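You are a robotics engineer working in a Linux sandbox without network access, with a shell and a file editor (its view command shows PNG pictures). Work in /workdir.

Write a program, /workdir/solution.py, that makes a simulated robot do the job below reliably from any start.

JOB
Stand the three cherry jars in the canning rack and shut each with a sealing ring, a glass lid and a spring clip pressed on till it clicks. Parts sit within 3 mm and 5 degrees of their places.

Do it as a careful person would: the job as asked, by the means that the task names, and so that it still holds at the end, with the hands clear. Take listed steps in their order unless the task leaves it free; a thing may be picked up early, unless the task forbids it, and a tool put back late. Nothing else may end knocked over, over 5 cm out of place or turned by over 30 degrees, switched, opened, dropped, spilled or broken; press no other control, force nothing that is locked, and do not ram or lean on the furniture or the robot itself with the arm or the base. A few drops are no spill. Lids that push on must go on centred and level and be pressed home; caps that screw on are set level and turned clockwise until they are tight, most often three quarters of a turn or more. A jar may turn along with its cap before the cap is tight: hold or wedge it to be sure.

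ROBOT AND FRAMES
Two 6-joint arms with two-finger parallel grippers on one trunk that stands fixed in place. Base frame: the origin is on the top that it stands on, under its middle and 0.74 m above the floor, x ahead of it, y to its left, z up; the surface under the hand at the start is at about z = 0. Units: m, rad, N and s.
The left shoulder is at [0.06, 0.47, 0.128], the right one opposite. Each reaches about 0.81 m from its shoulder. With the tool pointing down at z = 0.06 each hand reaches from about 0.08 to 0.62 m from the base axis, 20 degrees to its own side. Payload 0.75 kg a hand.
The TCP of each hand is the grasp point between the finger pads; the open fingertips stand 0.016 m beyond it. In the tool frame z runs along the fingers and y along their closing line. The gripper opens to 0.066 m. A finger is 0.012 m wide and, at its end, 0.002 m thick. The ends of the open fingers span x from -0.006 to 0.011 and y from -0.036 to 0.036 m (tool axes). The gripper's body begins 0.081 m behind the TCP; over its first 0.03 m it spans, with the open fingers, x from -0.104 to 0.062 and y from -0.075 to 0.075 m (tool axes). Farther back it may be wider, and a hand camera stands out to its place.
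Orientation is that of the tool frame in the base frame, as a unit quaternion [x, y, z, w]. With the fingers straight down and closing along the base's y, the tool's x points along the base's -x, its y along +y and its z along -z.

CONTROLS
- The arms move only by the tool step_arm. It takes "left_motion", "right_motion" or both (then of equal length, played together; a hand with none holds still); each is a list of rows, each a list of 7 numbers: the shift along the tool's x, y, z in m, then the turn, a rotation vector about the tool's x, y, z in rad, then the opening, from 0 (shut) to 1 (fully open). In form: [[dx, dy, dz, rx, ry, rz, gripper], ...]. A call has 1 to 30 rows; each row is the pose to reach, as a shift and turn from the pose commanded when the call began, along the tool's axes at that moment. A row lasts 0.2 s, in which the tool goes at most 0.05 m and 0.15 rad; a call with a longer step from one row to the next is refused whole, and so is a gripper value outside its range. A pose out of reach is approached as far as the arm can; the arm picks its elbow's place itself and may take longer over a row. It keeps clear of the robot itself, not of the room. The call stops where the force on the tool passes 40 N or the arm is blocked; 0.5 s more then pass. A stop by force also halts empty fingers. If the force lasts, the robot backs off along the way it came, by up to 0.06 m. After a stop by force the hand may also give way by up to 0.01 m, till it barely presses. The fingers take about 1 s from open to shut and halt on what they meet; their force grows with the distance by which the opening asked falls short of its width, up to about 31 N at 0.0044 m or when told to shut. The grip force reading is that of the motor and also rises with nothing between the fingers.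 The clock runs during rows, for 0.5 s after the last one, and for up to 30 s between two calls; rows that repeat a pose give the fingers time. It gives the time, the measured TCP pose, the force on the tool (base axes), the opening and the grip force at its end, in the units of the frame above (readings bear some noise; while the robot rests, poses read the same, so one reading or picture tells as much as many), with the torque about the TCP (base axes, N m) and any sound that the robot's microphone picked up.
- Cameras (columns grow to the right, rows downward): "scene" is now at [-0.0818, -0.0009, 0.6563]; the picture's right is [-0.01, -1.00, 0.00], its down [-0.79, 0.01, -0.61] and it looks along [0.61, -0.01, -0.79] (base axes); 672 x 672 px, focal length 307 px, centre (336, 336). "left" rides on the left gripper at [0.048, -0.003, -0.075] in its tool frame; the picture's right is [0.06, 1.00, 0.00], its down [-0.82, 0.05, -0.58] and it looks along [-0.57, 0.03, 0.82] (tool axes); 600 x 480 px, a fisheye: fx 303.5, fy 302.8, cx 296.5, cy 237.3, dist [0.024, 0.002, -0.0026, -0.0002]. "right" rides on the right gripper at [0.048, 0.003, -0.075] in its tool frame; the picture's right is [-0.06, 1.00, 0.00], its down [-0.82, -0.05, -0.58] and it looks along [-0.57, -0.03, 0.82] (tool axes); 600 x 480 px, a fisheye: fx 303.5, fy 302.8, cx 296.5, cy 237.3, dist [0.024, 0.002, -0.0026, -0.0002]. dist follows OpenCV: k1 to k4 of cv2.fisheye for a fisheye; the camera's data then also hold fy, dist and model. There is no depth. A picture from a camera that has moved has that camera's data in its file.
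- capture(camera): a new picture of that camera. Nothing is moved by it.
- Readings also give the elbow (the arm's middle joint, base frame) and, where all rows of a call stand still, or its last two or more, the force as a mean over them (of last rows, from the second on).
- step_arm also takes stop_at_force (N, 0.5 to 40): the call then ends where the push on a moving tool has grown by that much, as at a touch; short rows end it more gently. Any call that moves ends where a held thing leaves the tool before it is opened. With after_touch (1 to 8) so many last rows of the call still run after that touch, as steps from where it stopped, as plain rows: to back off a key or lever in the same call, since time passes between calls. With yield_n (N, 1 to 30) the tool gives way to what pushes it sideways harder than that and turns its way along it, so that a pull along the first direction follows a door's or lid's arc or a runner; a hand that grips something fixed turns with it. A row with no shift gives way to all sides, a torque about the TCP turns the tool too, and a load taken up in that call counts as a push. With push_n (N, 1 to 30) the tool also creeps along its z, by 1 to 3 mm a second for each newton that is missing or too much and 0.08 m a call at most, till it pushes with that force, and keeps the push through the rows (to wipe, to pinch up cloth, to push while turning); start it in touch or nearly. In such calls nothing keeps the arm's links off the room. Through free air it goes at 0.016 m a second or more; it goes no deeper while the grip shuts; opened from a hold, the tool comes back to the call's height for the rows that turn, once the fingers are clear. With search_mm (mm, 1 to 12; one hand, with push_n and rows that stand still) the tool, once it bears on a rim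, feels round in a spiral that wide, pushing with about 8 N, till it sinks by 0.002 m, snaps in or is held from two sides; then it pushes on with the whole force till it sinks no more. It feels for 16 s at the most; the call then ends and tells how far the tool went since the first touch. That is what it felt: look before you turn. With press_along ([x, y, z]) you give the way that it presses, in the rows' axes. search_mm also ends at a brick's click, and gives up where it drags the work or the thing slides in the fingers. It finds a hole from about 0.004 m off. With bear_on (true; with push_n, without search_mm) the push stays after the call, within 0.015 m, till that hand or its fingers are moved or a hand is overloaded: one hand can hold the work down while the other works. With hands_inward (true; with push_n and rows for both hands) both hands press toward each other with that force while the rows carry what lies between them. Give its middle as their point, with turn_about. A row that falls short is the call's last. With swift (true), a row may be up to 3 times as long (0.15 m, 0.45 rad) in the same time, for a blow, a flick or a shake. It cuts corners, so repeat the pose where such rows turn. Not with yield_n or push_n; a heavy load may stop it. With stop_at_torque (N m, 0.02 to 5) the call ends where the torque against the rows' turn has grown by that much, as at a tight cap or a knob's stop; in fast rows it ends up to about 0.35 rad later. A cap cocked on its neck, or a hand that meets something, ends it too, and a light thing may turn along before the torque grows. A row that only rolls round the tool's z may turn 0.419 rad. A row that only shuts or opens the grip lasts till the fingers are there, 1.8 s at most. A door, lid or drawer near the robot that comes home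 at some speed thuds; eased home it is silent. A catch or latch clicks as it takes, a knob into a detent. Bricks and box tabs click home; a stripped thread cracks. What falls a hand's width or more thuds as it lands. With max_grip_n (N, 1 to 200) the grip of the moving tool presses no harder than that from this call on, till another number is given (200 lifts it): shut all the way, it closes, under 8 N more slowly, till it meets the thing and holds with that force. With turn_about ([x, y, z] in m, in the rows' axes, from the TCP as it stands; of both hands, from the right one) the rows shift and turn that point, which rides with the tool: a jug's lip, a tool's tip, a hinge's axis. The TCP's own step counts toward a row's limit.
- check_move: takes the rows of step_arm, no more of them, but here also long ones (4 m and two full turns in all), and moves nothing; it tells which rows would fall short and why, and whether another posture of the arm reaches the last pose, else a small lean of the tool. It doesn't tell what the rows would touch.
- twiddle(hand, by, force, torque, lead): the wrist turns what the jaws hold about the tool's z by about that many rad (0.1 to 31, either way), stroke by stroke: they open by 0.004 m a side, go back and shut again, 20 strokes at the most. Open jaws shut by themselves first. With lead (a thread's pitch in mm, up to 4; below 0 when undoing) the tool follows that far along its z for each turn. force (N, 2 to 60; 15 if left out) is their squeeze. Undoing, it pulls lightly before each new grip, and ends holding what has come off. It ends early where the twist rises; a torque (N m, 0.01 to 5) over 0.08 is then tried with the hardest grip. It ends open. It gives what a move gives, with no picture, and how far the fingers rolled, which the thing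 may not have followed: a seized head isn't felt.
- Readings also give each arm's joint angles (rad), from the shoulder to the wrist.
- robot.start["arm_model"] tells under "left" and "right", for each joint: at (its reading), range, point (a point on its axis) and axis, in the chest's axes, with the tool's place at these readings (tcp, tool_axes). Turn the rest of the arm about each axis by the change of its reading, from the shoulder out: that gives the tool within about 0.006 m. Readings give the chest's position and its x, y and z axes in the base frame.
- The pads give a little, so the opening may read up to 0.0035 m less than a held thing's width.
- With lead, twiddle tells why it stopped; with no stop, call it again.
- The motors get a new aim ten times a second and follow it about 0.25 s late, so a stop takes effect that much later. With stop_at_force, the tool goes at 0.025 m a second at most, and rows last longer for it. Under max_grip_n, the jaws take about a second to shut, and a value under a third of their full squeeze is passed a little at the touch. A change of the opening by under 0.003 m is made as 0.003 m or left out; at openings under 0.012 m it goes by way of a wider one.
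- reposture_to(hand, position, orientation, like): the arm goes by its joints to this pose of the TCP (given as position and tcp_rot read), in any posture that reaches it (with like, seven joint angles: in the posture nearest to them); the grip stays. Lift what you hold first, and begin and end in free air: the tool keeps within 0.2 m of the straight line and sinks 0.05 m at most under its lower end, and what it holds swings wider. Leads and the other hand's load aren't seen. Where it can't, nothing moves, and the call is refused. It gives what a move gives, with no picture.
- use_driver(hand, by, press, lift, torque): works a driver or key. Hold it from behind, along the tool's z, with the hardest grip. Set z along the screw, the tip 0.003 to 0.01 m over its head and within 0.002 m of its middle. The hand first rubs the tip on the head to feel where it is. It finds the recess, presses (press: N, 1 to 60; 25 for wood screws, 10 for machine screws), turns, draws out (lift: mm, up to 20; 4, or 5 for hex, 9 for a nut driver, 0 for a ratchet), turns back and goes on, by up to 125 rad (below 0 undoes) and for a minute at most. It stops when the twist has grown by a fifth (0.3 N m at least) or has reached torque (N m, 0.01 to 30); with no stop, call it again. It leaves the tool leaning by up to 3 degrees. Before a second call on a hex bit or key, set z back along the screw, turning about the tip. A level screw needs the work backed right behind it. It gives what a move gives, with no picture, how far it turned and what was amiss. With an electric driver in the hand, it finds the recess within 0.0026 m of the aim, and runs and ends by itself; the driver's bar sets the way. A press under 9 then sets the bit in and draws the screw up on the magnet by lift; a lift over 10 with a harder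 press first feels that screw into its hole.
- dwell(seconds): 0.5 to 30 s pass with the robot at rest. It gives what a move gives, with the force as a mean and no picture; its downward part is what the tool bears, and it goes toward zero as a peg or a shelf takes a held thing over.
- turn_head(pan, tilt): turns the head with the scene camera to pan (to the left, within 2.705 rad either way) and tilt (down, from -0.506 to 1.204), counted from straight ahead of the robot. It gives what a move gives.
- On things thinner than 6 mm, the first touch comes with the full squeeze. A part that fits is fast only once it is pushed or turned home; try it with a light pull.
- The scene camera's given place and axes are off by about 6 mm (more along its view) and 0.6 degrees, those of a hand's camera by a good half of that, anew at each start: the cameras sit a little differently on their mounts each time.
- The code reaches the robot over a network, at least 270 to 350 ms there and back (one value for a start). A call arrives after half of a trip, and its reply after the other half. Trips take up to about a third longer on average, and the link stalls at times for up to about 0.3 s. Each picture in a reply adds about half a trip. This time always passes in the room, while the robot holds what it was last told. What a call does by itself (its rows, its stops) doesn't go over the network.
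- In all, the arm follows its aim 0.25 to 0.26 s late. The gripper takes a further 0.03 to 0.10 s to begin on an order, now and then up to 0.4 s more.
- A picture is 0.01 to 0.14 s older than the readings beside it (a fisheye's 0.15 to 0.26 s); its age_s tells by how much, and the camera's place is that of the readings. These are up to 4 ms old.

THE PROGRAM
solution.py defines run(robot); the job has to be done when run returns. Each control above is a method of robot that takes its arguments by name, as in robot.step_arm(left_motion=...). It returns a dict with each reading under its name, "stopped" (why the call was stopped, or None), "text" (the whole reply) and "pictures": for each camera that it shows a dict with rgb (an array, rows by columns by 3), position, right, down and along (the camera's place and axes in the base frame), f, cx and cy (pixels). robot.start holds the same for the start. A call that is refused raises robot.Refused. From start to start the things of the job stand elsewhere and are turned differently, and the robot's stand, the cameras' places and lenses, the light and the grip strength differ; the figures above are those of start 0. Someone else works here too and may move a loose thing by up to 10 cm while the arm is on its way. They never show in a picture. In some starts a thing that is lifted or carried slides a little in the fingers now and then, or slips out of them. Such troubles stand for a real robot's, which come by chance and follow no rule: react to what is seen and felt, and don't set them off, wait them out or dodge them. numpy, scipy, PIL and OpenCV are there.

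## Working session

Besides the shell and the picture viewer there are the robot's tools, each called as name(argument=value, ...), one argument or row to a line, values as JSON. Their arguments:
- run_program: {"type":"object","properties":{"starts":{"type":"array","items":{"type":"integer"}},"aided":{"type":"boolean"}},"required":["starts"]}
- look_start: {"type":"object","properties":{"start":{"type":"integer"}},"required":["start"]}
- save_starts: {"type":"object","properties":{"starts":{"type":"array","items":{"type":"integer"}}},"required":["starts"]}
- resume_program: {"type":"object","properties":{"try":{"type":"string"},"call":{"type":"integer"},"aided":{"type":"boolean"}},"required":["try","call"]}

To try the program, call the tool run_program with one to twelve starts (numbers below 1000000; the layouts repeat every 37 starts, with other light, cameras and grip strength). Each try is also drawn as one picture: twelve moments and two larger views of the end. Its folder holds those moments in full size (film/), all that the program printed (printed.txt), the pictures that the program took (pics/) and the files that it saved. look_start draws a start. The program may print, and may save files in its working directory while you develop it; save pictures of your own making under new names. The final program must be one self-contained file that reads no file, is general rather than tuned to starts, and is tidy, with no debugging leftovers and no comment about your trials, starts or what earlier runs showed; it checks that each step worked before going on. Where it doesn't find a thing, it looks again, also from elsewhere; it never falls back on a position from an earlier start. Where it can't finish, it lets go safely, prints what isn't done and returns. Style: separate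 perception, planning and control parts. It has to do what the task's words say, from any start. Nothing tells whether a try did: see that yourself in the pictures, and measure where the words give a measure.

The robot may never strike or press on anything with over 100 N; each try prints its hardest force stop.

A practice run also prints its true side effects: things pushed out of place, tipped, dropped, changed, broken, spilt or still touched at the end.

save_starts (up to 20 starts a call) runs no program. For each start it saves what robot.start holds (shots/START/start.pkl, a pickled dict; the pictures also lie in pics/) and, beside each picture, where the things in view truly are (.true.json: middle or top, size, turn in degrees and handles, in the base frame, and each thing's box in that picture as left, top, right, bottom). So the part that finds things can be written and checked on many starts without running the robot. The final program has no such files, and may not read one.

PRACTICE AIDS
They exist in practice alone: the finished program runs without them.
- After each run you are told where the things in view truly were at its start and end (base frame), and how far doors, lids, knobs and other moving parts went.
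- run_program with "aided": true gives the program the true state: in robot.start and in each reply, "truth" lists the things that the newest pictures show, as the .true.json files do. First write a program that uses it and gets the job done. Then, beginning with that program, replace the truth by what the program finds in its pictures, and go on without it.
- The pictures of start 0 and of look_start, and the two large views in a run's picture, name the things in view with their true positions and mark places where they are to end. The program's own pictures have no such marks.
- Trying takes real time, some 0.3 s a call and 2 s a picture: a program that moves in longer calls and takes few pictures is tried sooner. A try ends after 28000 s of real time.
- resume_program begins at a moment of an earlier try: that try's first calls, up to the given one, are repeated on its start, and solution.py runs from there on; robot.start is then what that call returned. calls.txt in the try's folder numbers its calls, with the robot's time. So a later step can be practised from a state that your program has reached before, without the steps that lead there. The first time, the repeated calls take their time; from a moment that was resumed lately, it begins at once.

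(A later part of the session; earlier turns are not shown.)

run_program(
  starts=[87,88,89,90,91,92,93,94,95,96,97,98],
  aided=true,
)

```text
start 87: the program ran to its end; ended at 1812 s after 770 calls; force stops 0; side effects: none; picture: runs/038_start87/film.png
truly, at the start (base frame, m): canning rack middle [0.395, -0.002, 0.023], turned -96.0 degrees; open cherry jar middle [0.169, 0.266, 0.042], turned 81.0 degrees; sealing ring middle [0.278, -0.205, 0.022], turned -90.0 degrees; glass lid middle [0.476, -0.184, 0.01], turned 33.0 degrees; open cherry jar middle [0.127, 0.038, 0.042], turned -18.0 degrees; sealing ring middle [0.278, -0.295, 0.022], turned -90.0 degrees; glass lid middle [0.129, -0.319, 0.01], turned 155.0 degrees; open cherry jar middle [0.235, 0.424, 0.042], turned 94.0 degrees; sealing ring middle [0.278, -0.385, 0.022], turned -90.0 degrees; glass lid middle [0.392, -0.419, 0.018], turned -135.0 degrees; spring clip middle [0.47, 0.259, 0.013], turned -171.0 degrees; spring clip middle [0.497, 0.192, 0.011], turned 25.0 degrees; spring clip middle [0.299, 0.212, 0.007], turned -135.0 degrees; clip board middle [0.413, 0.287, 0.019], turned -83.0 degrees; ring board middle [0.323, -0.295, 0.011], turned -90.0 degrees; leaflet middle [0.673, 0.015, 0.133], turned -89.0 degrees
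truly, at the end (base frame, m): canning rack middle [0.395, -0.002, 0.023], turned -96.0 degrees; open cherry jar middle [0.369, 0.056, 0.052], turned -34.0 degrees; sealing ring middle [0.452, -0.01, 0.094], turned 117.0 degrees; glass lid middle [0.456, -0.007, 0.096], turned -51.0 degrees; open cherry jar middle [0.456, -0.008, 0.052], turned -70.0 degrees; sealing ring middle [0.37, 0.051, 0.094], turned -173.0 degrees; glass lid middle [0.359, -0.051, 0.096], turned 149.0 degrees; open cherry jar middle [0.358, -0.051, 0.052], turned 144.0 degrees; sealing ring middle [0.363, -0.049, 0.094], turned -66.0 degrees; glass lid middle [0.37, 0.056, 0.096], turned 13.0 degrees; spring clip middle [0.369, 0.056, 0.099], turned 9.0 degrees; spring clip middle [0.358, -0.051, 0.099], turned -66.0 degrees; spring clip middle [0.456, -0.008, 0.099], turned 114.0 degrees; ring board middle [0.323, -0.295, 0.011], turned -90.0 degrees; clip board middle [0.412, 0.287, 0.019], turned -83.0 degrees; canning pot middle [0.628, 0.46, 0.085], turned -90.0 degrees
inject clip
clip for cup 2: the left arm was stopped: injected: the held thing left the tool
clip for cup 2: it has fallen
All three jars are in the rack and shut.

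start 88: the program ran to its end; ended at 2153 s after 900 calls; force stops 0; side effects: none; picture: runs/038_start88/film.png
truly, at the start (base frame, m): canning rack middle [0.312, 0.001, 0.023], turned -102.0 degrees; open cherry jar middle [0.109, 0.155, 0.042], turned 14.0 degrees; sealing ring middle [0.228, -0.205, 0.022], turned -90.0 degrees; glass lid middle [0.457, -0.482, 0.01], turned -123.0 degrees; open cherry jar middle [0.14, 0.286, 0.042], turned -71.0 degrees; sealing ring middle [0.228, -0.295, 0.022], turned -90.0 degrees; glass lid middle [0.065, -0.151, 0.01], turned 103.0 degrees; open cherry jar middle [0.234, 0.482, 0.042], turned -83.0 degrees; sealing ring middle [0.228, -0.385, 0.022], turned -90.0 degrees; glass lid middle [0.319, -0.239, 0.018], turned -33.0 degrees; spring clip middle [0.378, 0.487, 0.007], turned 169.0 degrees; spring clip middle [0.4, 0.42, 0.011], turned 10.0 degrees; spring clip middle [0.301, 0.266, 0.013], turned 123.0 degrees; ring board middle [0.273, -0.295, 0.011], turned -90.0 degrees; leaflet middle [0.62, 0.057, 0.133], turned -89.0 degrees; clip board middle [0.345, 0.334, 0.019], turned -82.0 degrees
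truly, at the end (base frame, m): canning rack middle [0.312, 0.001, 0.023], turned -102.0 degrees; open cherry jar middle [0.27, -0.046, 0.052], turned 45.0 degrees; sealing ring middle [0.367, -0.013, 0.094], turned 106.0 degrees; glass lid middle [0.372, -0.012, 0.096], turned -165.0 degrees; open cherry jar middle [0.292, 0.06, 0.052], turned -63.0 degrees; sealing ring middle [0.294, 0.056, 0.094], turned -162.0 degrees; glass lid middle [0.269, -0.045, 0.096], turned -134.0 degrees; open cherry jar middle [0.372, -0.012, 0.052], turned -162.0 degrees; sealing ring middle [0.275, -0.044, 0.094], turned -70.0 degrees; glass lid middle [0.292, 0.06, 0.096], turned -109.0 degrees; spring clip middle [0.27, -0.046, 0.099], turned 108.0 degrees; spring clip middle [0.292, 0.06, 0.099], turned 19.0 degrees; spring clip middle [0.372, -0.012, 0.099], turned -73.0 degrees; clip board middle [0.342, 0.333, 0.019], turned -81.0 degrees; ring board middle [0.272, -0.295, 0.011], turned -90.0 degrees; canning pot middle [0.578, 0.46, 0.085], turned -90.0 degrees
jar for cup 2: it has moved
jar for cup 2: it is not where it was seen
inject jar
jar for cup 1: the left arm was stopped: injected: the held thing left the tool
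jar for cup 1: it has fallen
inject ring
ring for cup 2: the right arm was stopped: injected: the held thing left the tool
ring for cup 2: it has fallen
inject lid
lid for cup 1: the right arm was stopped: injected: the held thing left the tool
lid for cup 1: it has fallen
lid for cup 3: it does not lie flat on its ring
lid for cup 3: the ring is no longer in its place
ring for cup 3: it does not sit as it should
All three jars are in the rack and shut.

start 89: the program ran to its end; ended at 1781 s after 742 calls; force stops 0; side effects: none; picture: runs/038_start89/film.png
truly, at the start (base frame, m): canning rack middle [0.343, 0.115, 0.023], turned -172.0 degrees; open cherry jar middle [0.242, 0.606, 0.042], turned -145.0 degrees; sealing ring middle [0.26, -0.096, 0.022], turned -89.0 degrees; glass lid middle [0.554, -0.17, 0.01], turned 48.0 degrees; open cherry jar middle [0.228, 0.5, 0.042], turned -19.0 degrees; sealing ring middle [0.262, -0.186, 0.022], turned -89.0 degrees; glass lid middle [0.429, -0.376, 0.01], turned 78.0 degrees; open cherry jar middle [0.265, 0.391, 0.042], turned -132.0 degrees; sealing ring middle [0.264, -0.276, 0.022], turned -89.0 degrees; glass lid middle [0.386, -0.072, 0.018], turned 57.0 degrees; spring clip middle [0.461, 0.344, 0.007], turned -83.0 degrees; spring clip middle [0.396, 0.498, 0.015], turned 66.0 degrees; spring clip middle [0.434, 0.536, 0.007], turned -100.0 degrees; ring board middle [0.307, -0.185, 0.011], turned -89.0 degrees; leaflet middle [0.617, 0.11, 0.133], turned -88.0 degrees; clip board middle [0.368, 0.423, 0.019], turned -87.0 degrees
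truly, at the end (base frame, m): canning rack middle [0.343, 0.115, 0.023], turned -172.0 degrees; open cherry jar middle [0.351, 0.054, 0.052], turned -19.0 degrees; sealing ring middle [0.395, 0.15, 0.094], turned -127.0 degrees; glass lid middle [0.351, 0.053, 0.096], turned 65.0 degrees; open cherry jar middle [0.391, 0.153, 0.052], turned 125.0 degrees; sealing ring middle [0.35, 0.049, 0.094], turned 172.0 degrees; glass lid middle [0.285, 0.139, 0.096], turned -114.0 degrees; open cherry jar middle [0.285, 0.138, 0.052], turned 12.0 degrees; sealing ring middle [0.281, 0.135, 0.094], turned 128.0 degrees; glass lid middle [0.391, 0.153, 0.096], turned 105.0 degrees; spring clip middle [0.351, 0.054, 0.099], turned -7.0 degrees; spring clip middle [0.285, 0.138, 0.099], turned -53.0 degrees; spring clip middle [0.391, 0.153, 0.099], turned 53.0 degrees; clip board middle [0.368, 0.421, 0.019], turned -87.0 degrees; canning pot middle [0.628, 0.56, 0.085], turned -90.0 degrees
inject clip
clip for cup 1: the left arm was stopped: injected: the held thing left the tool
clip for cup 1: it has fallen
All three jars are in the rack and shut.

start 90: the program ran to its end; ended at 2139 s after 925 calls; force stops 0; side effects: none; picture: runs/038_start90/film.png
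truly, at the start (base frame, m): canning rack middle [0.357, -0.116, 0.023], turned -93.0 degrees; open cherry jar middle [0.163, 0.022, 0.042], turned 86.0 degrees; sealing ring middle [0.278, -0.305, 0.022], turned -90.0 degrees; glass lid middle [0.497, -0.301, 0.01], turned 29.0 degrees; open cherry jar middle [0.271, 0.171, 0.042], turned 22.0 degrees; sealing ring middle [0.278, -0.395, 0.022], turned -90.0 degrees; glass lid middle [0.117, -0.315, 0.01], turned -136.0 degrees; open cherry jar middle [0.159, 0.287, 0.042], turned -122.0 degrees; sealing ring middle [0.278, -0.485, 0.022], turned -90.0 degrees; glass lid middle [0.499, -0.384, 0.01], turned -180.0 degrees; spring clip middle [0.391, 0.055, 0.014], turned 17.0 degrees; spring clip middle [0.3, 0.353, 0.007], turned -112.0 degrees; spring clip middle [0.458, 0.28, 0.007], turned 97.0 degrees; clip board middle [0.388, 0.195, 0.019], turned -90.0 degrees; ring board middle [0.323, -0.395, 0.011], turned -90.0 degrees; leaflet middle [0.672, -0.085, 0.133], turned -91.0 degrees
truly, at the end (base frame, m): canning rack middle [0.357, -0.116, 0.023], turned -93.0 degrees; open cherry jar middle [0.418, -0.119, 0.052], turned 7.0 degrees; sealing ring middle [0.42, -0.115, 0.094], turned -17.0 degrees; glass lid middle [0.418, -0.12, 0.096], turned 81.0 degrees; open cherry jar middle [0.322, -0.168, 0.052], turned 76.0 degrees; sealing ring middle [0.334, -0.058, 0.094], turned -62.0 degrees; glass lid middle [0.322, -0.167, 0.096], turned 105.0 degrees; open cherry jar middle [0.329, -0.061, 0.052], turned -124.0 degrees; sealing ring middle [0.324, -0.164, 0.094], turned -32.0 degrees; glass lid middle [0.329, -0.06, 0.096], turned -140.0 degrees; spring clip middle [0.322, -0.168, 0.099], turned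 -33.0 degrees; spring clip middle [0.418, -0.119, 0.099], turned 161.0 degrees; spring clip middle [0.329, -0.061, 0.099], turned 117.0 degrees; ring board middle [0.323, -0.395, 0.011], turned -90.0 degrees
inject jar
jar for cup 2: the right arm was stopped: injected: the held thing left the tool
jar for cup 2: it has fallen
jar for cup 2: it has moved
ring for cup 3: it does not sit as it should
inject ring
ring for cup 3: the right arm was stopped: injected: the held thing left the tool
ring for cup 3: it has fallen
ring for cup 3: it does not sit as it should
inject lid
lid for cup 2: the right arm was stopped: injected: the held thing left the tool
lid for cup 2: it has fallen
inject clip
clip for cup 2: the left arm was stopped: injected: the held thing left the tool
clip for cup 2: it has fallen
All three jars are in the rack and shut.

start 91: the program ran to its end; ended at 2052 s after 849 calls; force stops 1, the hardest at 40 N; side effects: none; picture: runs/038_start91/film.png
truly, at the start (base frame, m): canning rack middle [0.366, -0.016, 0.023], turned -95.0 degrees; open cherry jar middle [0.267, 0.274, 0.042], turned -143.0 degrees; sealing ring middle [0.278, -0.205, 0.022], turned -90.0 degrees; glass lid middle [0.492, -0.269, 0.01], turned -40.0 degrees; open cherry jar middle [0.107, 0.094, 0.042], turned 130.0 degrees; sealing ring middle [0.278, -0.295, 0.022], turned -90.0 degrees; glass lid middle [0.136, -0.159, 0.01], turned 117.0 degrees; open cherry jar middle [0.239, 0.468, 0.042], turned 163.0 degrees; sealing ring middle [0.278, -0.385, 0.022], turned -90.0 degrees; glass lid middle [0.157, -0.336, 0.01], turned 107.0 degrees; spring clip middle [0.371, 0.205, 0.013], turned 31.0 degrees; spring clip middle [0.187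, 0.371, 0.007], turned -72.0 degrees; spring clip middle [0.447, 0.415, 0.015], turned -117.0 degrees; clip board middle [0.419, 0.286, 0.019], turned -85.0 degrees; ring board middle [0.323, -0.295, 0.011], turned -90.0 degrees; leaflet middle [0.643, 0.039, 0.133], turned -87.0 degrees
truly, at the end (base frame, m): canning rack middle [0.366, -0.016, 0.023], turned -95.0 degrees; open cherry jar middle [0.428, -0.021, 0.052], turned -132.0 degrees; sealing ring middle [0.34, 0.036, 0.094], turned -5.0 degrees; glass lid middle [0.34, 0.04, 0.096], turned -111.0 degrees; open cherry jar middle [0.34, 0.04, 0.052], turned 171.0 degrees; sealing ring middle [0.424, -0.022, 0.094], turned 102.0 degrees; glass lid middle [0.428, -0.021, 0.096], turned -6.0 degrees; open cherry jar middle [0.33, -0.066, 0.052], turned -53.0 degrees; sealing ring middle [0.335, -0.064, 0.094], turned -63.0 degrees; glass lid middle [0.33, -0.066, 0.096], turned 69.0 degrees; spring clip middle [0.33, -0.066, 0.099], turned -65.0 degrees; spring clip middle [0.428, -0.021, 0.099], turned -94.0 degrees; spring clip middle [0.34, 0.04, 0.099], turned -5.0 degrees; ring board middle [0.323, -0.295, 0.011], turned -90.0 degrees; clip board middle [0.412, 0.286, 0.019], turned -83.0 degrees
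inject jar
jar for cup 2: the left arm was stopped: injected: the held thing left the tool
jar for cup 2: it has fallen
ring for cup 1: it does not sit as it should
inject ring
ring for cup 1: the left arm was stopped: injected: the held thing left the tool
ring for cup 1: it has fallen
ring for cup 1: it does not sit as it should
ring for cup 1: the left arm was stopped: stopped in row 3 (left hand): the force on the tool passed its limit at 40 N (the readings are from after the stop); the commanded pose is now the measured one
inject clip
clip for cup 1: the left arm was stopped: injected: the held thing left the tool
clip for cup 1: it has fallen
All three jars are in the rack and shut.

start 92: the program ran to its end; ended at 2283 s after 936 calls; force stops 0; side effects: none; picture: runs/038_start92/film.png
truly, at the start (base frame, m): canning rack middle [0.292, 0.09, 0.023], turned -85.0 degrees; open cherry jar middle [0.24, 0.269, 0.042], turned -141.0 degrees; sealing ring middle [0.226, -0.127, 0.022], turned -107.0 degrees; glass lid middle [0.312, -0.21, 0.018], turned 163.0 degrees; open cherry jar middle [0.161, 0.363, 0.042], turned -9.0 degrees; sealing ring middle [0.199, -0.213, 0.022], turned -107.0 degrees; glass lid middle [0.474, -0.03, 0.01], turned 113.0 degrees; open cherry jar middle [0.254, 0.472, 0.042], turned 68.0 degrees; sealing ring middle [0.173, -0.299, 0.022], turned -107.0 degrees; glass lid middle [0.432, -0.135, 0.01], turned -98.0 degrees; spring clip middle [0.463, 0.322, 0.015], turned 107.0 degrees; spring clip middle [0.37, 0.393, 0.011], turned 83.0 degrees; spring clip middle [0.128, 0.222, 0.007], turned 24.0 degrees; clip board middle [0.43, 0.388, 0.019], turned -99.0 degrees; leaflet middle [0.642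, 0.115, 0.133], turned -88.0 degrees; ring board middle [0.243, -0.226, 0.011], turned -107.0 degrees
truly, at the end (base frame, m): canning rack middle [0.292, 0.09, 0.023], turned -85.0 degrees; open cherry jar middle [0.354, 0.096, 0.052], turned -135.0 degrees; sealing ring middle [0.354, 0.091, 0.094], turned 173.0 degrees; glass lid middle [0.258, 0.14, 0.096], turned 88.0 degrees; open cherry jar middle [0.258, 0.141, 0.052], turned -84.0 degrees; sealing ring middle [0.268, 0.03, 0.094], turned -161.0 degrees; glass lid middle [0.265, 0.034, 0.096], turned 44.0 degrees; open cherry jar middle [0.266, 0.035, 0.052], turned 16.0 degrees; sealing ring middle [0.258, 0.135, 0.094], turned -176.0 degrees; glass lid middle [0.355, 0.096, 0.096], turned -173.0 degrees; spring clip middle [0.258, 0.141, 0.099], turned -175.0 degrees; spring clip middle [0.354, 0.096, 0.099], turned 169.0 degrees; spring clip middle [0.266, 0.035, 0.099], turned -161.0 degrees; clip board middle [0.43, 0.388, 0.019], turned -99.0 degrees; canning pot middle [0.628, 0.56, 0.085], turned -90.0 degrees
lid for cup 1: the right arm was stopped: stopped in row 8 (right hand): the held thing left the tool; the commanded pose is now the measured one
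lid for cup 1: it has fallen
inject lid
lid for cup 1: the left arm was stopped: injected: the held thing left the tool
lid for cup 1: it has fallen
lid for cup 2: it is not where it was seen
clip for cup 2: the left arm was stopped: stopped in row 17 (left hand): the held thing left the tool; the commanded pose is now the measured one
clip for cup 2: it has fallen
inject clip
clip for cup 3: the left arm was stopped: injected: the held thing left the tool
clip for cup 3: it has fallen
clip for cup 1: the left arm was stopped: stopped in row 5 (left hand): the held thing left the tool; the commanded pose is now the measured one
clip for cup 1: it has fallen
All three jars are in the rack and shut.

start 93: the program ran to its end; ended at 1594 s after 675 calls; force stops 0; side effects: none; picture: runs/038_start93/film.png
truly, at the start (base frame, m): canning rack middle [0.379, -0.111, 0.023], turned 177.0 degrees; open cherry jar middle [0.268, 0.311, 0.042], turned -75.0 degrees; sealing ring middle [0.278, -0.305, 0.022], turned -90.0 degrees; glass lid middle [0.093, -0.131, 0.01], turned 129.0 degrees; open cherry jar middle [0.207, 0.09, 0.042], turned 24.0 degrees; sealing ring middle [0.278, -0.395, 0.022], turned -90.0 degrees; glass lid middle [0.389, -0.341, 0.018], turned 169.0 degrees; open cherry jar middle [0.296, 0.075, 0.042], turned 178.0 degrees; sealing ring middle [0.278, -0.485, 0.022], turned -90.0 degrees; glass lid middle [0.186, -0.574, 0.01], turned -78.0 degrees; spring clip middle [0.435, 0.368, 0.007], turned 137.0 degrees; spring clip middle [0.461, 0.205, 0.007], turned -106.0 degrees; spring clip middle [0.171, 0.276, 0.007], turned 147.0 degrees; ring board middle [0.323, -0.395, 0.011], turned -90.0 degrees; canning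 pot middle [0.628, 0.36, 0.085], turned -90.0 degrees; clip board middle [0.388, 0.195, 0.019], turned -90.0 degrees
truly, at the end (base frame, m): canning rack middle [0.379, -0.111, 0.023], turned 177.0 degrees; open cherry jar middle [0.434, -0.083, 0.052], turned 157.0 degrees; sealing ring middle [0.332, -0.075, 0.094], turned -64.0 degrees; glass lid middle [0.375, -0.172, 0.096], turned -13.0 degrees; open cherry jar middle [0.375, -0.173, 0.052], turned -10.0 degrees; sealing ring middle [0.378, -0.169, 0.094], turned -36.0 degrees; glass lid middle [0.328, -0.076, 0.096], turned 135.0 degrees; open cherry jar middle [0.328, -0.077, 0.052], turned 159.0 degrees; sealing ring middle [0.429, -0.082, 0.094], turned 86.0 degrees; glass lid middle [0.434, -0.083, 0.096], turned 155.0 degrees; spring clip middle [0.328, -0.077, 0.099], turned -64.0 degrees; spring clip middle [0.375, -0.173, 0.099], turned 145.0 degrees; spring clip middle [0.434, -0.083, 0.099], turned -93.0 degrees; ring board middle [0.323, -0.395, 0.011], turned -90.0 degrees
inject jar
jar for cup 2: the right arm was stopped: injected: the held thing left the tool
jar for cup 2: it has fallen
All three jars are in the rack and shut.

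start 94: the program ran to its end; ended at 2294 s after 958 calls; force stops 0; side effects: none; picture: runs/038_start94/film.png
truly, at the start (base frame, m): canning rack middle [0.308, -0.067, 0.023], turned 86.0 degrees; open cherry jar middle [0.124, -0.018, 0.042], turned -149.0 degrees; sealing ring middle [0.228, -0.255, 0.022], turned -90.0 degrees; glass lid middle [0.39, -0.297, 0.014], turned 118.0 degrees; open cherry jar middle [0.24, 0.237, 0.042], turned 54.0 degrees; sealing ring middle [0.228, -0.345, 0.022], turned -90.0 degrees; glass lid middle [0.11, -0.165, 0.01], turned -105.0 degrees; open cherry jar middle [0.172, 0.329, 0.042], turned -83.0 degrees; sealing ring middle [0.228, -0.435, 0.022], turned -90.0 degrees; glass lid middle [0.446, -0.408, 0.01], turned -180.0 degrees; spring clip middle [0.121, 0.097, 0.007], turned 29.0 degrees; spring clip middle [0.415, 0.202, 0.007], turned 69.0 degrees; spring clip middle [0.271, 0.365, 0.007], turned 90.0 degrees; ring board middle [0.273, -0.345, 0.011], turned -90.0 degrees; clip board middle [0.338, 0.245, 0.019], turned -90.0 degrees; leaflet middle [0.616, -0.033, 0.133], turned -92.0 degrees
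truly, at the end (base frame, m): canning rack middle [0.308, -0.067, 0.023], turned 86.0 degrees; open cherry jar middle [0.245, -0.064, 0.052], turned -169.0 degrees; sealing ring middle [0.339, -0.119, 0.094], turned -48.0 degrees; glass lid middle [0.245, -0.064, 0.096], turned 129.0 degrees; open cherry jar middle [0.335, -0.123, 0.052], turned -70.0 degrees; sealing ring middle [0.337, -0.017, 0.094], turned 100.0 degrees; glass lid middle [0.342, -0.017, 0.096], turned 127.0 degrees; open cherry jar middle [0.342, -0.016, 0.052], turned -87.0 degrees; sealing ring middle [0.249, -0.061, 0.094], turned -59.0 degrees; glass lid middle [0.335, -0.123, 0.096], turned -154.0 degrees; spring clip middle [0.335, -0.123, 0.099], turned -48.0 degrees; spring clip middle [0.342, -0.016, 0.099], turned -79.0 degrees; spring clip middle [0.245, -0.064, 0.099], turned -64.0 degrees; ring board middle [0.273, -0.345, 0.011], turned -90.0 degrees; canning pot middle [0.578, 0.41, 0.085], turned -90.0 degrees; clip board middle [0.338, 0.245, 0.019], turned -90.0 degrees
inject jar
jar for cup 2: the left arm was stopped: injected: the held thing left the tool
jar for cup 2: it has fallen
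inject lid
lid for cup 1: the right arm was stopped: injected: the held thing left the tool
lid for cup 1: it has fallen
lid for cup 1: it does not lie flat on its ring
lid for cup 2: it is not where it was seen
inject clip
clip for cup 2: the left arm was stopped: injected: the held thing left the tool
clip for cup 2: it has fallen
clip for cup 2: it has not clicked
inject clip
clip for cup 3: the left arm was stopped: injected: the held thing left the tool
clip for cup 3: it has fallen
clip for cup 3: it has moved
All three jars are in the rack and shut.

start 95: the program ran to its end; ended at 2225 s after 930 calls; force stops 0; side effects: none; picture: runs/038_start95/film.png
truly, at the start (base frame, m): canning rack middle [0.328, 0.089, 0.023], turned 176.0 degrees; open cherry jar middle [0.052, 0.27, 0.042], turned 150.0 degrees; sealing ring middle [0.332, -0.108, 0.022], turned -104.0 degrees; glass lid middle [0.167, -0.3, 0.01], turned 127.0 degrees; open cherry jar middle [0.218, 0.382, 0.042], turned -29.0 degrees; sealing ring middle [0.311, -0.195, 0.022], turned -104.0 degrees; glass lid middle [0.428, -0.191, 0.018], turned 170.0 degrees; open cherry jar middle [0.245, 0.515, 0.042], turned -149.0 degrees; sealing ring middle [0.289, -0.282, 0.022], turned -104.0 degrees; glass lid middle [0.418, -0.32, 0.018], turned 99.0 degrees; spring clip middle [0.465, 0.48, 0.007], turned 88.0 degrees; spring clip middle [0.424, 0.376, 0.015], turned -134.0 degrees; spring clip middle [0.437, 0.29, 0.012], turned 69.0 degrees; ring board middle [0.355, -0.206, 0.011], turned -104.0 degrees; leaflet middle [0.642, 0.131, 0.133], turned -91.0 degrees; clip board middle [0.388, 0.395, 0.019], turned -90.0 degrees
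truly, at the end (base frame, m): canning rack middle [0.328, 0.089, 0.023], turned 176.0 degrees; open cherry jar middle [0.276, 0.124, 0.052], turned 162.0 degrees; sealing ring middle [0.278, 0.119, 0.094], turned -154.0 degrees; glass lid middle [0.323, 0.027, 0.096], turned 14.0 degrees; open cherry jar middle [0.384, 0.116, 0.052], turned -43.0 degrees; sealing ring middle [0.384, 0.112, 0.094], turned 177.0 degrees; glass lid middle [0.384, 0.117, 0.096], turned 85.0 degrees; open cherry jar middle [0.323, 0.027, 0.052], turned 126.0 degrees; sealing ring middle [0.324, 0.022, 0.094], turned -168.0 degrees; glass lid middle [0.276, 0.124, 0.096], turned 37.0 degrees; spring clip middle [0.276, 0.124, 0.099], turned 26.0 degrees; spring clip middle [0.323, 0.027, 0.099], turned 13.0 degrees; spring clip middle [0.384, 0.116, 0.099], turned -5.0 degrees; clip board middle [0.385, 0.397, 0.019], turned -90.0 degrees; canning pot middle [0.628, 0.56, 0.085], turned -90.0 degrees
jar for cup 3: it has moved
jar for cup 3: it is not where it was seen
inject ring
ring for cup 1: the right arm was stopped: injected: the held thing left the tool
ring for cup 1: it has fallen
inject lid
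lid for cup 1: the right arm was stopped: injected: the held thing left the tool
lid for cup 1: it has fallen
lid for cup 2: it is not where it was seen
inject clip
clip for cup 3: the left arm was stopped: injected: the held thing left the tool
clip for cup 3: it has fallen
All three jars are in the rack and shut.

start 96: the program ran to its end; ended at 2273 s after 948 calls; force stops 1, the hardest at 40 N; side effects: none; picture: runs/038_start96/film.png
truly, at the start (base frame, m): canning rack middle [0.385, -0.105, 0.023], turned -8.0 degrees; open cherry jar middle [0.167, -0.059, 0.042], turned 105.0 degrees; sealing ring middle [0.211, -0.373, 0.022], turned -73.0 degrees; glass lid middle [0.142, -0.165, 0.01], turned -143.0 degrees; open cherry jar middle [0.082, 0.289, 0.042], turned -133.0 degrees; sealing ring middle [0.238, -0.459, 0.022], turned -73.0 degrees; glass lid middle [0.493, -0.298, 0.01], turned -2.0 degrees; open cherry jar middle [0.281, 0.288, 0.042], turned -143.0 degrees; sealing ring middle [0.265, -0.545, 0.022], turned -73.0 degrees; glass lid middle [0.404, -0.543, 0.018], turned -109.0 degrees; spring clip middle [0.182, 0.105, 0.007], turned 71.0 degrees; spring clip middle [0.214, 0.183, 0.007], turned 156.0 degrees; spring clip middle [0.42, 0.172, 0.015], turned 0.0 degrees; canning pot middle [0.628, 0.36, 0.085], turned -90.0 degrees; clip board middle [0.441, 0.223, 0.019], turned -86.0 degrees; ring board middle [0.281, -0.445, 0.011], turned -73.0 degrees
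truly, at the end (base frame, m): canning rack middle [0.385, -0.105, 0.023], turned -8.0 degrees; open cherry jar middle [0.433, -0.144, 0.052], turned 58.0 degrees; sealing ring middle [0.39, -0.044, 0.094], turned 98.0 degrees; glass lid middle [0.433, -0.144, 0.096], turned -131.0 degrees; open cherry jar middle [0.394, -0.043, 0.052], turned 2.0 degrees; sealing ring middle [0.329, -0.124, 0.094], turned -24.0 degrees; glass lid middle [0.394, -0.043, 0.096], turned -72.0 degrees; open cherry jar middle [0.327, -0.128, 0.052], turned -66.0 degrees; sealing ring middle [0.435, -0.14, 0.094], turned -23.0 degrees; glass lid middle [0.327, -0.128, 0.096], turned 135.0 degrees; spring clip middle [0.433, -0.144, 0.099], turned -23.0 degrees; spring clip middle [0.327, -0.128, 0.099], turned -24.0 degrees; spring clip middle [0.394, -0.043, 0.099], turned 96.0 degrees; ring board middle [0.281, -0.445, 0.011], turned -73.0 degrees
inject jar
jar for cup 2: the right arm was stopped: injected: the held thing left the tool
jar for cup 2: it has fallen
jar for cup 1: it has moved
jar for cup 1: it is not where it was seen
inject ring
ring for cup 1: the right arm was stopped: injected: the held thing left the tool
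ring for cup 1: it has fallen
lid for cup 3: the right arm was stopped: stopped in row 6 (right hand): the force on the tool passed its limit at 40 N (the readings are from after the stop); the commanded pose is now the measured one
inject lid
lid for cup 3: it has fallen
lid for cup 3: the ring is no longer in its place
inject clip
clip for cup 1: the left arm was stopped: injected: the held thing left the tool
clip for cup 1: it has fallen
All three jars are in the rack and shut.

start 97: the program ran to its end; ended at 2027 s after 866 calls; force stops 0; side effects: none; picture: runs/038_start97/film.png
truly, at the start (base frame, m): canning rack middle [0.235, -0.115, 0.023], turned 84.0 degrees; open cherry jar middle [0.283, 0.093, 0.042], turned 49.0 degrees; sealing ring middle [0.278, -0.305, 0.022], turned -90.0 degrees; glass lid middle [0.156, -0.357, 0.01], turned 79.0 degrees; open cherry jar middle [0.242, 0.245, 0.042], turned -28.0 degrees; sealing ring middle [0.278, -0.395, 0.022], turned -90.0 degrees; glass lid middle [0.436, -0.285, 0.015], turned 53.0 degrees; open cherry jar middle [0.123, 0.058, 0.042], turned 88.0 degrees; sealing ring middle [0.278, -0.485, 0.022], turned -90.0 degrees; glass lid middle [0.219, -0.603, 0.01], turned 74.0 degrees; spring clip middle [0.386, 0.308, 0.014], turned 102.0 degrees; spring clip middle [0.359, 0.204, 0.007], turned 111.0 degrees; spring clip middle [0.18, 0.315, 0.007], turned -174.0 degrees; canning pot middle [0.628, 0.36, 0.085], turned -90.0 degrees; ring board middle [0.323, -0.395, 0.011], turned -90.0 degrees; clip board middle [0.428, 0.169, 0.019], turned -86.0 degrees
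truly, at the end (base frame, m): canning rack middle [0.235, -0.115, 0.023], turned 84.0 degrees; open cherry jar middle [0.173, -0.109, 0.052], turned -134.0 degrees; sealing ring middle [0.263, -0.177, 0.094], turned -159.0 degrees; glass lid middle [0.261, -0.171, 0.096], turned -122.0 degrees; open cherry jar middle [0.261, -0.172, 0.052], turned -141.0 degrees; sealing ring middle [0.178, -0.108, 0.094], turned -81.0 degrees; glass lid middle [0.173, -0.109, 0.096], turned -158.0 degrees; open cherry jar middle [0.272, -0.065, 0.052], turned 166.0 degrees; sealing ring middle [0.276, -0.063, 0.094], turned -65.0 degrees; glass lid middle [0.271, -0.066, 0.096], turned 79.0 degrees; spring clip middle [0.173, -0.109, 0.099], turned 100.0 degrees; spring clip middle [0.261, -0.172, 0.099], turned -155.0 degrees; spring clip middle [0.272, -0.065, 0.099], turned 115.0 degrees; ring board middle [0.323, -0.395, 0.011], turned -90.0 degrees
jar for cup 1: it has moved
inject jar
jar for cup 1: the right arm was stopped: injected: the held thing left the tool
jar for cup 1: it has fallen
inject lid
lid for cup 1: the right arm was stopped: injected: the held thing left the tool
lid for cup 1: it has fallen
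lid for cup 2: the left arm can't get to where it is needed
inject clip
clip for cup 1: the left arm was stopped: injected: the held thing left the tool
clip for cup 1: it has fallen
All three jars are in the rack and shut.

start 98: the program ran to its end; ended at 2033 s after 848 calls; force stops 0; side effects: none; picture: runs/038_start98/film.png
truly, at the start (base frame, m): canning rack middle [0.276, 0.015, 0.023], turned 86.0 degrees; open cherry jar middle [0.336, 0.198, 0.042], turned 74.0 degrees; sealing ring middle [0.337, -0.193, 0.022], turned -94.0 degrees; glass lid middle [0.469, -0.162, 0.018], turned 84.0 degrees; open cherry jar middle [0.24, 0.297, 0.042], turned -92.0 degrees; sealing ring middle [0.331, -0.283, 0.022], turned -94.0 degrees; glass lid middle [0.496, -0.311, 0.014], turned 48.0 degrees; open cherry jar middle [0.215, 0.42, 0.042], turned 128.0 degrees; sealing ring middle [0.326, -0.372, 0.022], turned -94.0 degrees; glass lid middle [0.248, -0.497, 0.01], turned 138.0 degrees; spring clip middle [0.4, 0.286, 0.015], turned 86.0 degrees; spring clip middle [0.18, 0.255, 0.007], turned 89.0 degrees; spring clip middle [0.365, 0.465, 0.007], turned -126.0 degrees; ring board middle [0.377, -0.286, 0.011], turned -94.0 degrees; leaflet middle [0.614, 0.027, 0.133], turned -89.0 degrees; clip board middle [0.434, 0.334, 0.019], turned -90.0 degrees
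truly, at the end (base frame, m): canning rack middle [0.276, 0.015, 0.023], turned 86.0 degrees; open cherry jar middle [0.213, 0.019, 0.052], turned -7.0 degrees; sealing ring middle [0.307, -0.039, 0.094], turned -65.0 degrees; glass lid middle [0.31, 0.067, 0.096], turned 100.0 degrees; open cherry jar middle [0.31, 0.066, 0.052], turned -145.0 degrees; sealing ring middle [0.31, 0.062, 0.094], turned 179.0 degrees; glass lid middle [0.303, -0.041, 0.096], turned 142.0 degrees; open cherry jar middle [0.303, -0.041, 0.052], turned -161.0 degrees; sealing ring middle [0.213, 0.024, 0.094], turned -4.0 degrees; glass lid middle [0.213, 0.019, 0.096], turned -145.0 degrees; spring clip middle [0.213, 0.019, 0.099], turned -5.0 degrees; spring clip middle [0.31, 0.066, 0.099], turned -4.0 degrees; spring clip middle [0.303, -0.041, 0.099], turned -63.0 degrees; clip board middle [0.434, 0.334, 0.019], turned -90.0 degrees; ring board middle [0.376, -0.286, 0.011], turned -94.0 degrees; canning pot middle [0.628, 0.46, 0.085], turned -90.0 degrees
inject jar
jar for cup 1: the left arm was stopped: injected: the held thing left the tool
jar for cup 1: it has fallen
inject lid
lid for cup 1: the right arm was stopped: injected: the held thing left the tool
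lid for cup 1: it has fallen
clip for cup 2: it does not sit as it should
inject clip
clip for cup 1: the left arm was stopped: injected: the held thing left the tool
clip for cup 1: it has fallen
inject clip
clip for cup 1: the left arm was stopped: injected: the held thing left the tool
clip for cup 1: it has fallen
All three jars are in the rack and shut.
```

```bash
cd /workdir; ls runs | tail -3; grep -l BUG runs/038_start*/trace.txt; for s in 91 96; do echo "--- $s"; n=$(grep -n "force on the tool" runs/038_start$s/trace.txt | head -1 | cut -d: -f1); sed -n "$((n-22)),$((n+22))p" runs/038_start$s/trace.txt | cut -c1-170; done
```

```text
038_start96
038_start97
038_start98
--- 91
 293  702s TROUBLE the left arm was stopped: injected: the held thing left the tool ['play', '_send']
 295  706s TROUBLE it has fallen ['let_go', 'release']
 295  706s ===== ring cup 0
 295  706s SEARCH ring [338.1  38.2 116. ]
 298  709s    rack l after_look [365.2 -18.6   0.3] yaw 24.7
 301  716s    rack l after_look [365.4 -18.2  -0. ] yaw 24.7
 304  723s    rack l after_look [365.6 -18.5  -0.4] yaw 24.7
 304  723s inspect ring l 3 0.81 at [339.  34.  93.] tilt 0 err [ 0.1  0.4 -0.7] T(tilt 0 z [92. 95.])
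 304  723s FOUND at [339.  34.  93.] tilt 0 err [ 0.1  0.4 -0.7] T(tilt 0 z [92. 95.])
 306  737s    rack l after_look [365.6 -18.6  -0.3] yaw 24.7
 309  742s    rack l after_look [365.1 -18.6  -0.1] yaw 24.6
 312  750s    rack l after_look [365.  -18.8  -0.5] yaw 24.6
 312  750s NOT SEATED ring 0.74 off [1.6 0.1 0.4] at [338.  34.  93.] tilt 1 err [ 0.1  0.6 -0.6] T(tilt 0 z [92. 95.])
 312  750s TROUBLE it does not sit as it should ['recover', 'accept']
 312  750s ===== ring cup 0
 315  757s    rack l after_look [365.2 -18.3  -0.2] yaw 24.7
 318  761s    rack l after_look [365.6 -18.5   0.1] yaw 24.8
 318  761s inspect ring l 2 0.81 at [338.  34.  94.] tilt 0 err [-0.   0.3 -0.2] T(tilt 0 z [92. 95.])
 318  761s move left g1 final cost 0.21 lean 12/12
 322  771s    rack l after_look [365.3 -18.4   0.2] yaw 24.7
 325  778s    trim [-0.3  0.6  3. ]
 326  780s    lower [ 0.1 -0.6 -1.8]
 327  783s !! step_arm thud stopped in row 3 (left hand): the force on the tool passed its limit at 40 N (the readings are from after the stop); the commanded pose is now
 329  785s TROUBLE the left arm was stopped: stopped in row 3 (left hand): the force on the tool passed its limit at 40 N (the readings are from after the stop); the comm
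 330  788s ===== ring cup 0
 334  801s    rack r after_look [365.4 -18.5   0.5] yaw 24.6
 337  806s    rack r after_look none
 337  806s inspect ring r 2 0.48 at [360.  99.  11.] tilt 16 err [ 0.1 -0.5  1.4] T(tilt 164 z [-4. 23.])
 338  822s move left g1 final cost 0.40 lean 10/12
 342  829s    rack l after_look none
 344  833s    trim [-0.  -0.1 -1.4]
 346  837s    lower [-1.   0.2  1. ]
 347  839s    shut w 9.1
 348  842s picked w 9.1 hold [0.7 0.  0.9]
 348  842s    carry len 254 z [ 25  36  54  88 107 119 118]
 352  855s    rack l after_look [365.4 -18.2   0.2] yaw 24.7
 352  855s    jar under 0.62 [2.6 0.8 0. ]
 352  855s    held 0.72 shift [ 0.5  0.1 -1.4] rot [-0.3 -2.8  1.2] at [336.  34. 116.] tilt 3 err [-0.   0.8  0.4] T(tilt 178 z [114. 119.])
 354  860s    trim [-0.1  0.  -1.4]
 355  862s    lower [-0.4  0.4 -4. ]
 359  869s    trim [-0.3  0.2  1. ]
 363  874s    rack l after_look [365.4 -18.2   0. ] yaw 24.6
 366  881s    rack l after_look [365.8 -18.1   0. ] yaw 24.6
 366  881s SEATED ring 0.77 off [-0.6 -0.4  0. ] at [340.  34.  94.] tilt 0 err [-0.2 -0.  -0.5] T(tilt 180 z [92. 95.])
 366  881s ===== ring cup 2
--- 96
 344  824s    carry len 10 z [112 112 113 114 114 115 117]
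 347  826s    rack r after_look [ 381.3 -103.8   -0.1] yaw 111.4
 347  826s    jar under 0.54 [-0.1 -1.1  0. ]
 347  826s    held 0.75 shift [-0.  -0.1 -0.9] rot [0.3 0.1 0.2] at [ 325. -122.  119.] tilt 1 err [-0.1 -0.7 -0.4] T(tilt 1 z [117. 121.])
 348  829s    trim [ 0.7 -0.  -0.2]
 349  831s    lower [-0.3  0.2  0.1]
 349  831s    trim [-0.3  0.2  4.6]
 353  836s    rack r after_look [ 381.1 -103.9    0. ] yaw 111.5
 356  842s    rack r after_look [ 380.9 -104.    -0.2] yaw 111.6
 356  842s SEATED ring 0.77 off [ 0.9 -0.2  0. ] at [ 325. -122.   93.] tilt 0 err [-0.2  0.1 -0.7] T(tilt 0 z [92. 95.])
 356  842s ===== lid cup 2
 362  855s inspect lid r 2 0.67 at [ 400. -542.   18.] tilt 1 err [ 0.4  0.3 -0.3] T(tilt 0 z [ 8. 27.])
 362  855s move right g1 final cost 0.05 lean 12/12
 367  864s    trim [-0.3 -0.5 -1.1]
 368  866s    lower [-0.5 -0.9 -1.1]
 369  868s    shut w 54.6
 370  871s picked w 54.6 hold [-0.6  0.  -1. ]
 370  871s    carry len 623 z [ 31  31  31  44  71 105 111]
 375  891s    rack l after_look [ 380.7 -104.1    0.1] yaw 111.5
 377  893s    rack r after_look [ 380.8 -103.9   -0.2] yaw 111.6
 377  893s    held 0.40 shift [-0.7  0.2 -1.7] rot [ 0.2 -0.1  0.4] at [389. -42. 117.] tilt 0 err [ 0.1 -0.3 -0.3] T(tilt 1 z [107. 127.])
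 380  905s    trim [-0.3 -0.6 -0.6]
 381  907s !! step_arm None stopped in row 6 (right hand): the force on the tool passed its limit at 40 N (the readings are from after the stop); the commanded pose is no
 383  909s TROUBLE the right arm was stopped: stopped in row 6 (right hand): the force on the tool passed its limit at 40 N (the readings are from after the stop); the co
 383  909s    carry len 220 z [ 95 120 116 100  69  50  25]
 383  909s    will drop at row 2 of 9
 384  913s !! step_arm None injected: the held thing left the tool
 386  916s TROUBLE the right arm was stopped: injected: the held thing left the tool ['play', '_send']
 388  919s TROUBLE it has fallen ['let_go', 'release']
 388  919s ===== lid cup 2
 388  919s SEARCH lid [315.6  26.7  95. ]
 388  919s survey 3
 391  925s    rack r after_look [ 380.9 -103.8   -0.2] yaw 111.7
 397  933s    rack r after_look [ 380.9 -104.    -0.2] yaw 111.6
 406  965s inspect lid r 3 0.49 at [225.  -9.   9.] tilt 0
 406  965s FOUND at [225.  -9.   9.] tilt 0
 406  965s ===== lid cup 2
 413 1005s inspect lid l 2 0.45 at [226.  -8.   9.] tilt 0
 413 1005s move left g16 stage [260.  40.] cost 6.05 lean 40/62
 419 1026s    trim [-0.2  0.2 -1. ]
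 421 1031s    lower [-1.3  0.3  0.9]
 422 1033s    shut w 54.9
 423 1036s picked w 54.9 hold [0.3 0.  1.4]
 423 1036s    carry len 96 z [21 24 25 24 24 24 25]
 427 1047s    held 0.33 shift [ 0.6  0.  -1.1] rot [ 0.8 -1.9  0.7] at [266.  46.  52.] tilt 14 err [-0.4 -0.  -0.2] T(tilt 77 z [14. 90.])
```

```bash
cd /workdir; for s in 94; do echo "--- $s"; n=$(grep -n "has not clicked" runs/038_start$s/trace.txt | head -1 | cut -d: -f1); sed -n "$((n-30)),$((n+30))p" runs/038_start$s/trace.txt | cut -c1-170; done; for d in runs/038_start*; do echo $d snaps $(grep -c "snap" $d/trace.txt) $(tail -1 $d/trace.txt); done
```

```text
--- 94
 615 1432s    trim [-1.   0.5 -1. ]
 616 1434s    lower [-1.3  0.6 -0.9]
 618 1438s ===== clip cup 1
 625 1457s inspect clip r 2 0.42 at [140.  61.  20.] tilt 2 err [-0.8 -2.  -0.6] T(tilt 0 z [ 0. 41.])
 625 1457s move right g0 final cost 0.11 lean 2/0
 631 1474s    trim [-0.7  0.2 -1.3]
 632 1476s    lower [-1.3 -0.4  0.2]
 633 1478s    shut w 13.1
 634 1480s picked w 13.1 hold [-0.6  0.   0.2]
 634 1480s    carry len 403 z [ 20  33  34  51  83 116 115]
 638 1492s    rack l after_look [311.3 -65.6   0.1] yaw 86.8
 640 1494s    rack r after_look [311.8 -65.7   0.4] yaw 86.8
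 640 1494s    held 0.40 shift [ 0.3 -0.  -2.4] rot [-0.3  3.   0.1] at [ 337. -120.  134.] tilt 3 err [ 0.3 -0.4 -0.2] T(tilt 1 z [113. 155.])
 642 1503s    trim [ 0.5  0.1 -0.4]
 643 1505s    lower [ 0.6  0.3 -1.1]
 644 1507s    lower [ 0.5  0.2 -0.9]
 648 1512s    rack r after_look [311.6 -65.5   0.1] yaw 86.8
 651 1517s    rack r after_look [311.9 -65.3   0.5] yaw 86.8
 651 1517s SEATED clip 0.28 off [ 0.4 -0.5  1. ] at [ 340. -120.  100.] tilt 1 err [ 0.5 -0.2 -0. ] T(tilt 0 z [ 80. 121.])
 652 1528s    shut w 0.0
 655 1532s    rack r after_look [311.7 -65.4  -0. ] yaw 86.7
 656 1535s    trim [ 0.6 -0.7 -0.9]
 658 1538s    lower [1.4 0.9 2.8]
 659 1540s    press 14 tip [ 341.1 -118.4  119.6] [4.3, 4.9, 16.8]
 660 1542s    press 20 tip [ 341.1 -118.4  119.7] [3.1, 3.1, 22.3]
 661 1544s    press 25 tip [ 341.3 -118.2  119.8] [5.6, 5.9, 28.6]
 662 1545s    press 29 tip [ 341.3 -118.2  119.7] [6.2, 5.8, 32.0]
 663 1547s    press 32 tip [ 341.3 -118.2  119.7] [2.9, 2.8, 34.2]
 664 1548s    press 35 tip [ 341.3 -118.3  119.7] [4.6, 5.9, 36.7]
 665 1551s PRESSED clip -0.2 False
 665 1551s TROUBLE it has not clicked ['seat', 'accept']
 665 1551s ===== clip cup 1
 668 1554s    rack r after_look [311.4 -65.4   0.4] yaw 86.8
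 671 1559s    rack r after_look [311.6 -65.2   0.1] yaw 86.7
 671 1559s inspect clip r 2 0.35 at [ 341. -120.  100.] tilt 3 err [ 1.  -1.1  0.9] T(tilt 0 z [ 78. 119.])
 671 1559s move right g0 final cost 0.06 lean 3/0
 675 1578s    rack r after_look [311.5 -66.1  -0.1] yaw 86.8
 676 1580s    trim [-0.5  0.7 -1.3]
 677 1583s    lower [-0.5 -0.5 -0. ]
 678 1585s    shut w 13.1
 679 1587s picked w 13.1 hold [-0.   0.  -0.1]
 679 1587s    carry len 14 z [100 102 104 107 110 112 114]
 684 1603s    rack l after_look [311.5 -65.3  -0.2] yaw 86.8
 686 1605s    rack r after_look [311.7 -65.2   0.2] yaw 86.9
 686 1605s    held 0.37 shift [-1.5  0.1 -1.2] rot [-0.5 -0.5  0.2] at [ 340. -121.  139.] tilt 1 err [ 0.2 -0.5 -0.2] T(tilt 2 z [117. 161.])
 689 1615s    trim [-0.2 -0.4 -0.9]
 690 1617s    lower [-0.1 -0.6 -0.7]
 691 1619s    lower [ 0.2 -0.5 -0.6]
 695 1625s    rack r after_look [311.8 -65.3   0.2] yaw 86.8
 698 1629s    rack r after_look [312.  -65.    0.6] yaw 86.8
 698 1629s SEATED clip 0.32 off [-0.1  0.   1. ] at [ 340. -120.  100.] tilt 2 err [-0.   0.3  0. ] T(tilt 0 z [ 80. 121.])
 699 1642s    shut w 0.6
 702 1646s    rack r after_look [311.5 -65.5   0.3] yaw 86.8
 706 1653s    trim [ 1.  -0.  -1.3]
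 708 1658s    lower [ 1.  -0.4  4.2]
 709 1659s    press 14 tip [ 339.3 -121.3  120.8] [3.3, 3.5, 17.2]
 710 1661s    press 20 tip [ 339.  -121.8  120.3] [4.9, 5.3, 20.9]
 711 1663s !! step_arm snap None
 711 1663s    press 25 tip [ 338.8 -122.   119.9] [4.5, 4.9, 27.6]
 712 1665s PRESSED clip -0.4 True
 712 1665s ===== clip cup 0
runs/038_start87 snaps 3 770 1811s calls 770 pics 156 real 2689 cpu 351
runs/038_start88 snaps 3 900 2152s calls 900 pics 193 real 3192 cpu 422
runs/038_start89 snaps 3 742 1780s calls 742 pics 161 real 2905 cpu 445
runs/038_start90 snaps 3 925 2138s calls 925 pics 200 real 3128 cpu 450
runs/038_start91 snaps 3 849 2052s calls 849 pics 176 real 2916 cpu 383
runs/038_start92 snaps 3 936 2282s calls 936 pics 201 real 3258 cpu 492
runs/038_start93 snaps 3 675 1593s calls 675 pics 140 real 2402 cpu 310
runs/038_start94 snaps 3 958 2293s calls 958 pics 205 real 3428 cpu 574
runs/038_start95 snaps 3 930 2224s calls 930 pics 208 real 3357 cpu 544
runs/038_start96 snaps 3 948 2272s calls 948 pics 210 real 3268 cpu 528
runs/038_start97 snaps 3 866 2027s calls 866 pics 183 real 3010 cpu 409
runs/038_start98 snaps 3 848 2032s calls 848 pics 182 real 2977 cpu 416
```

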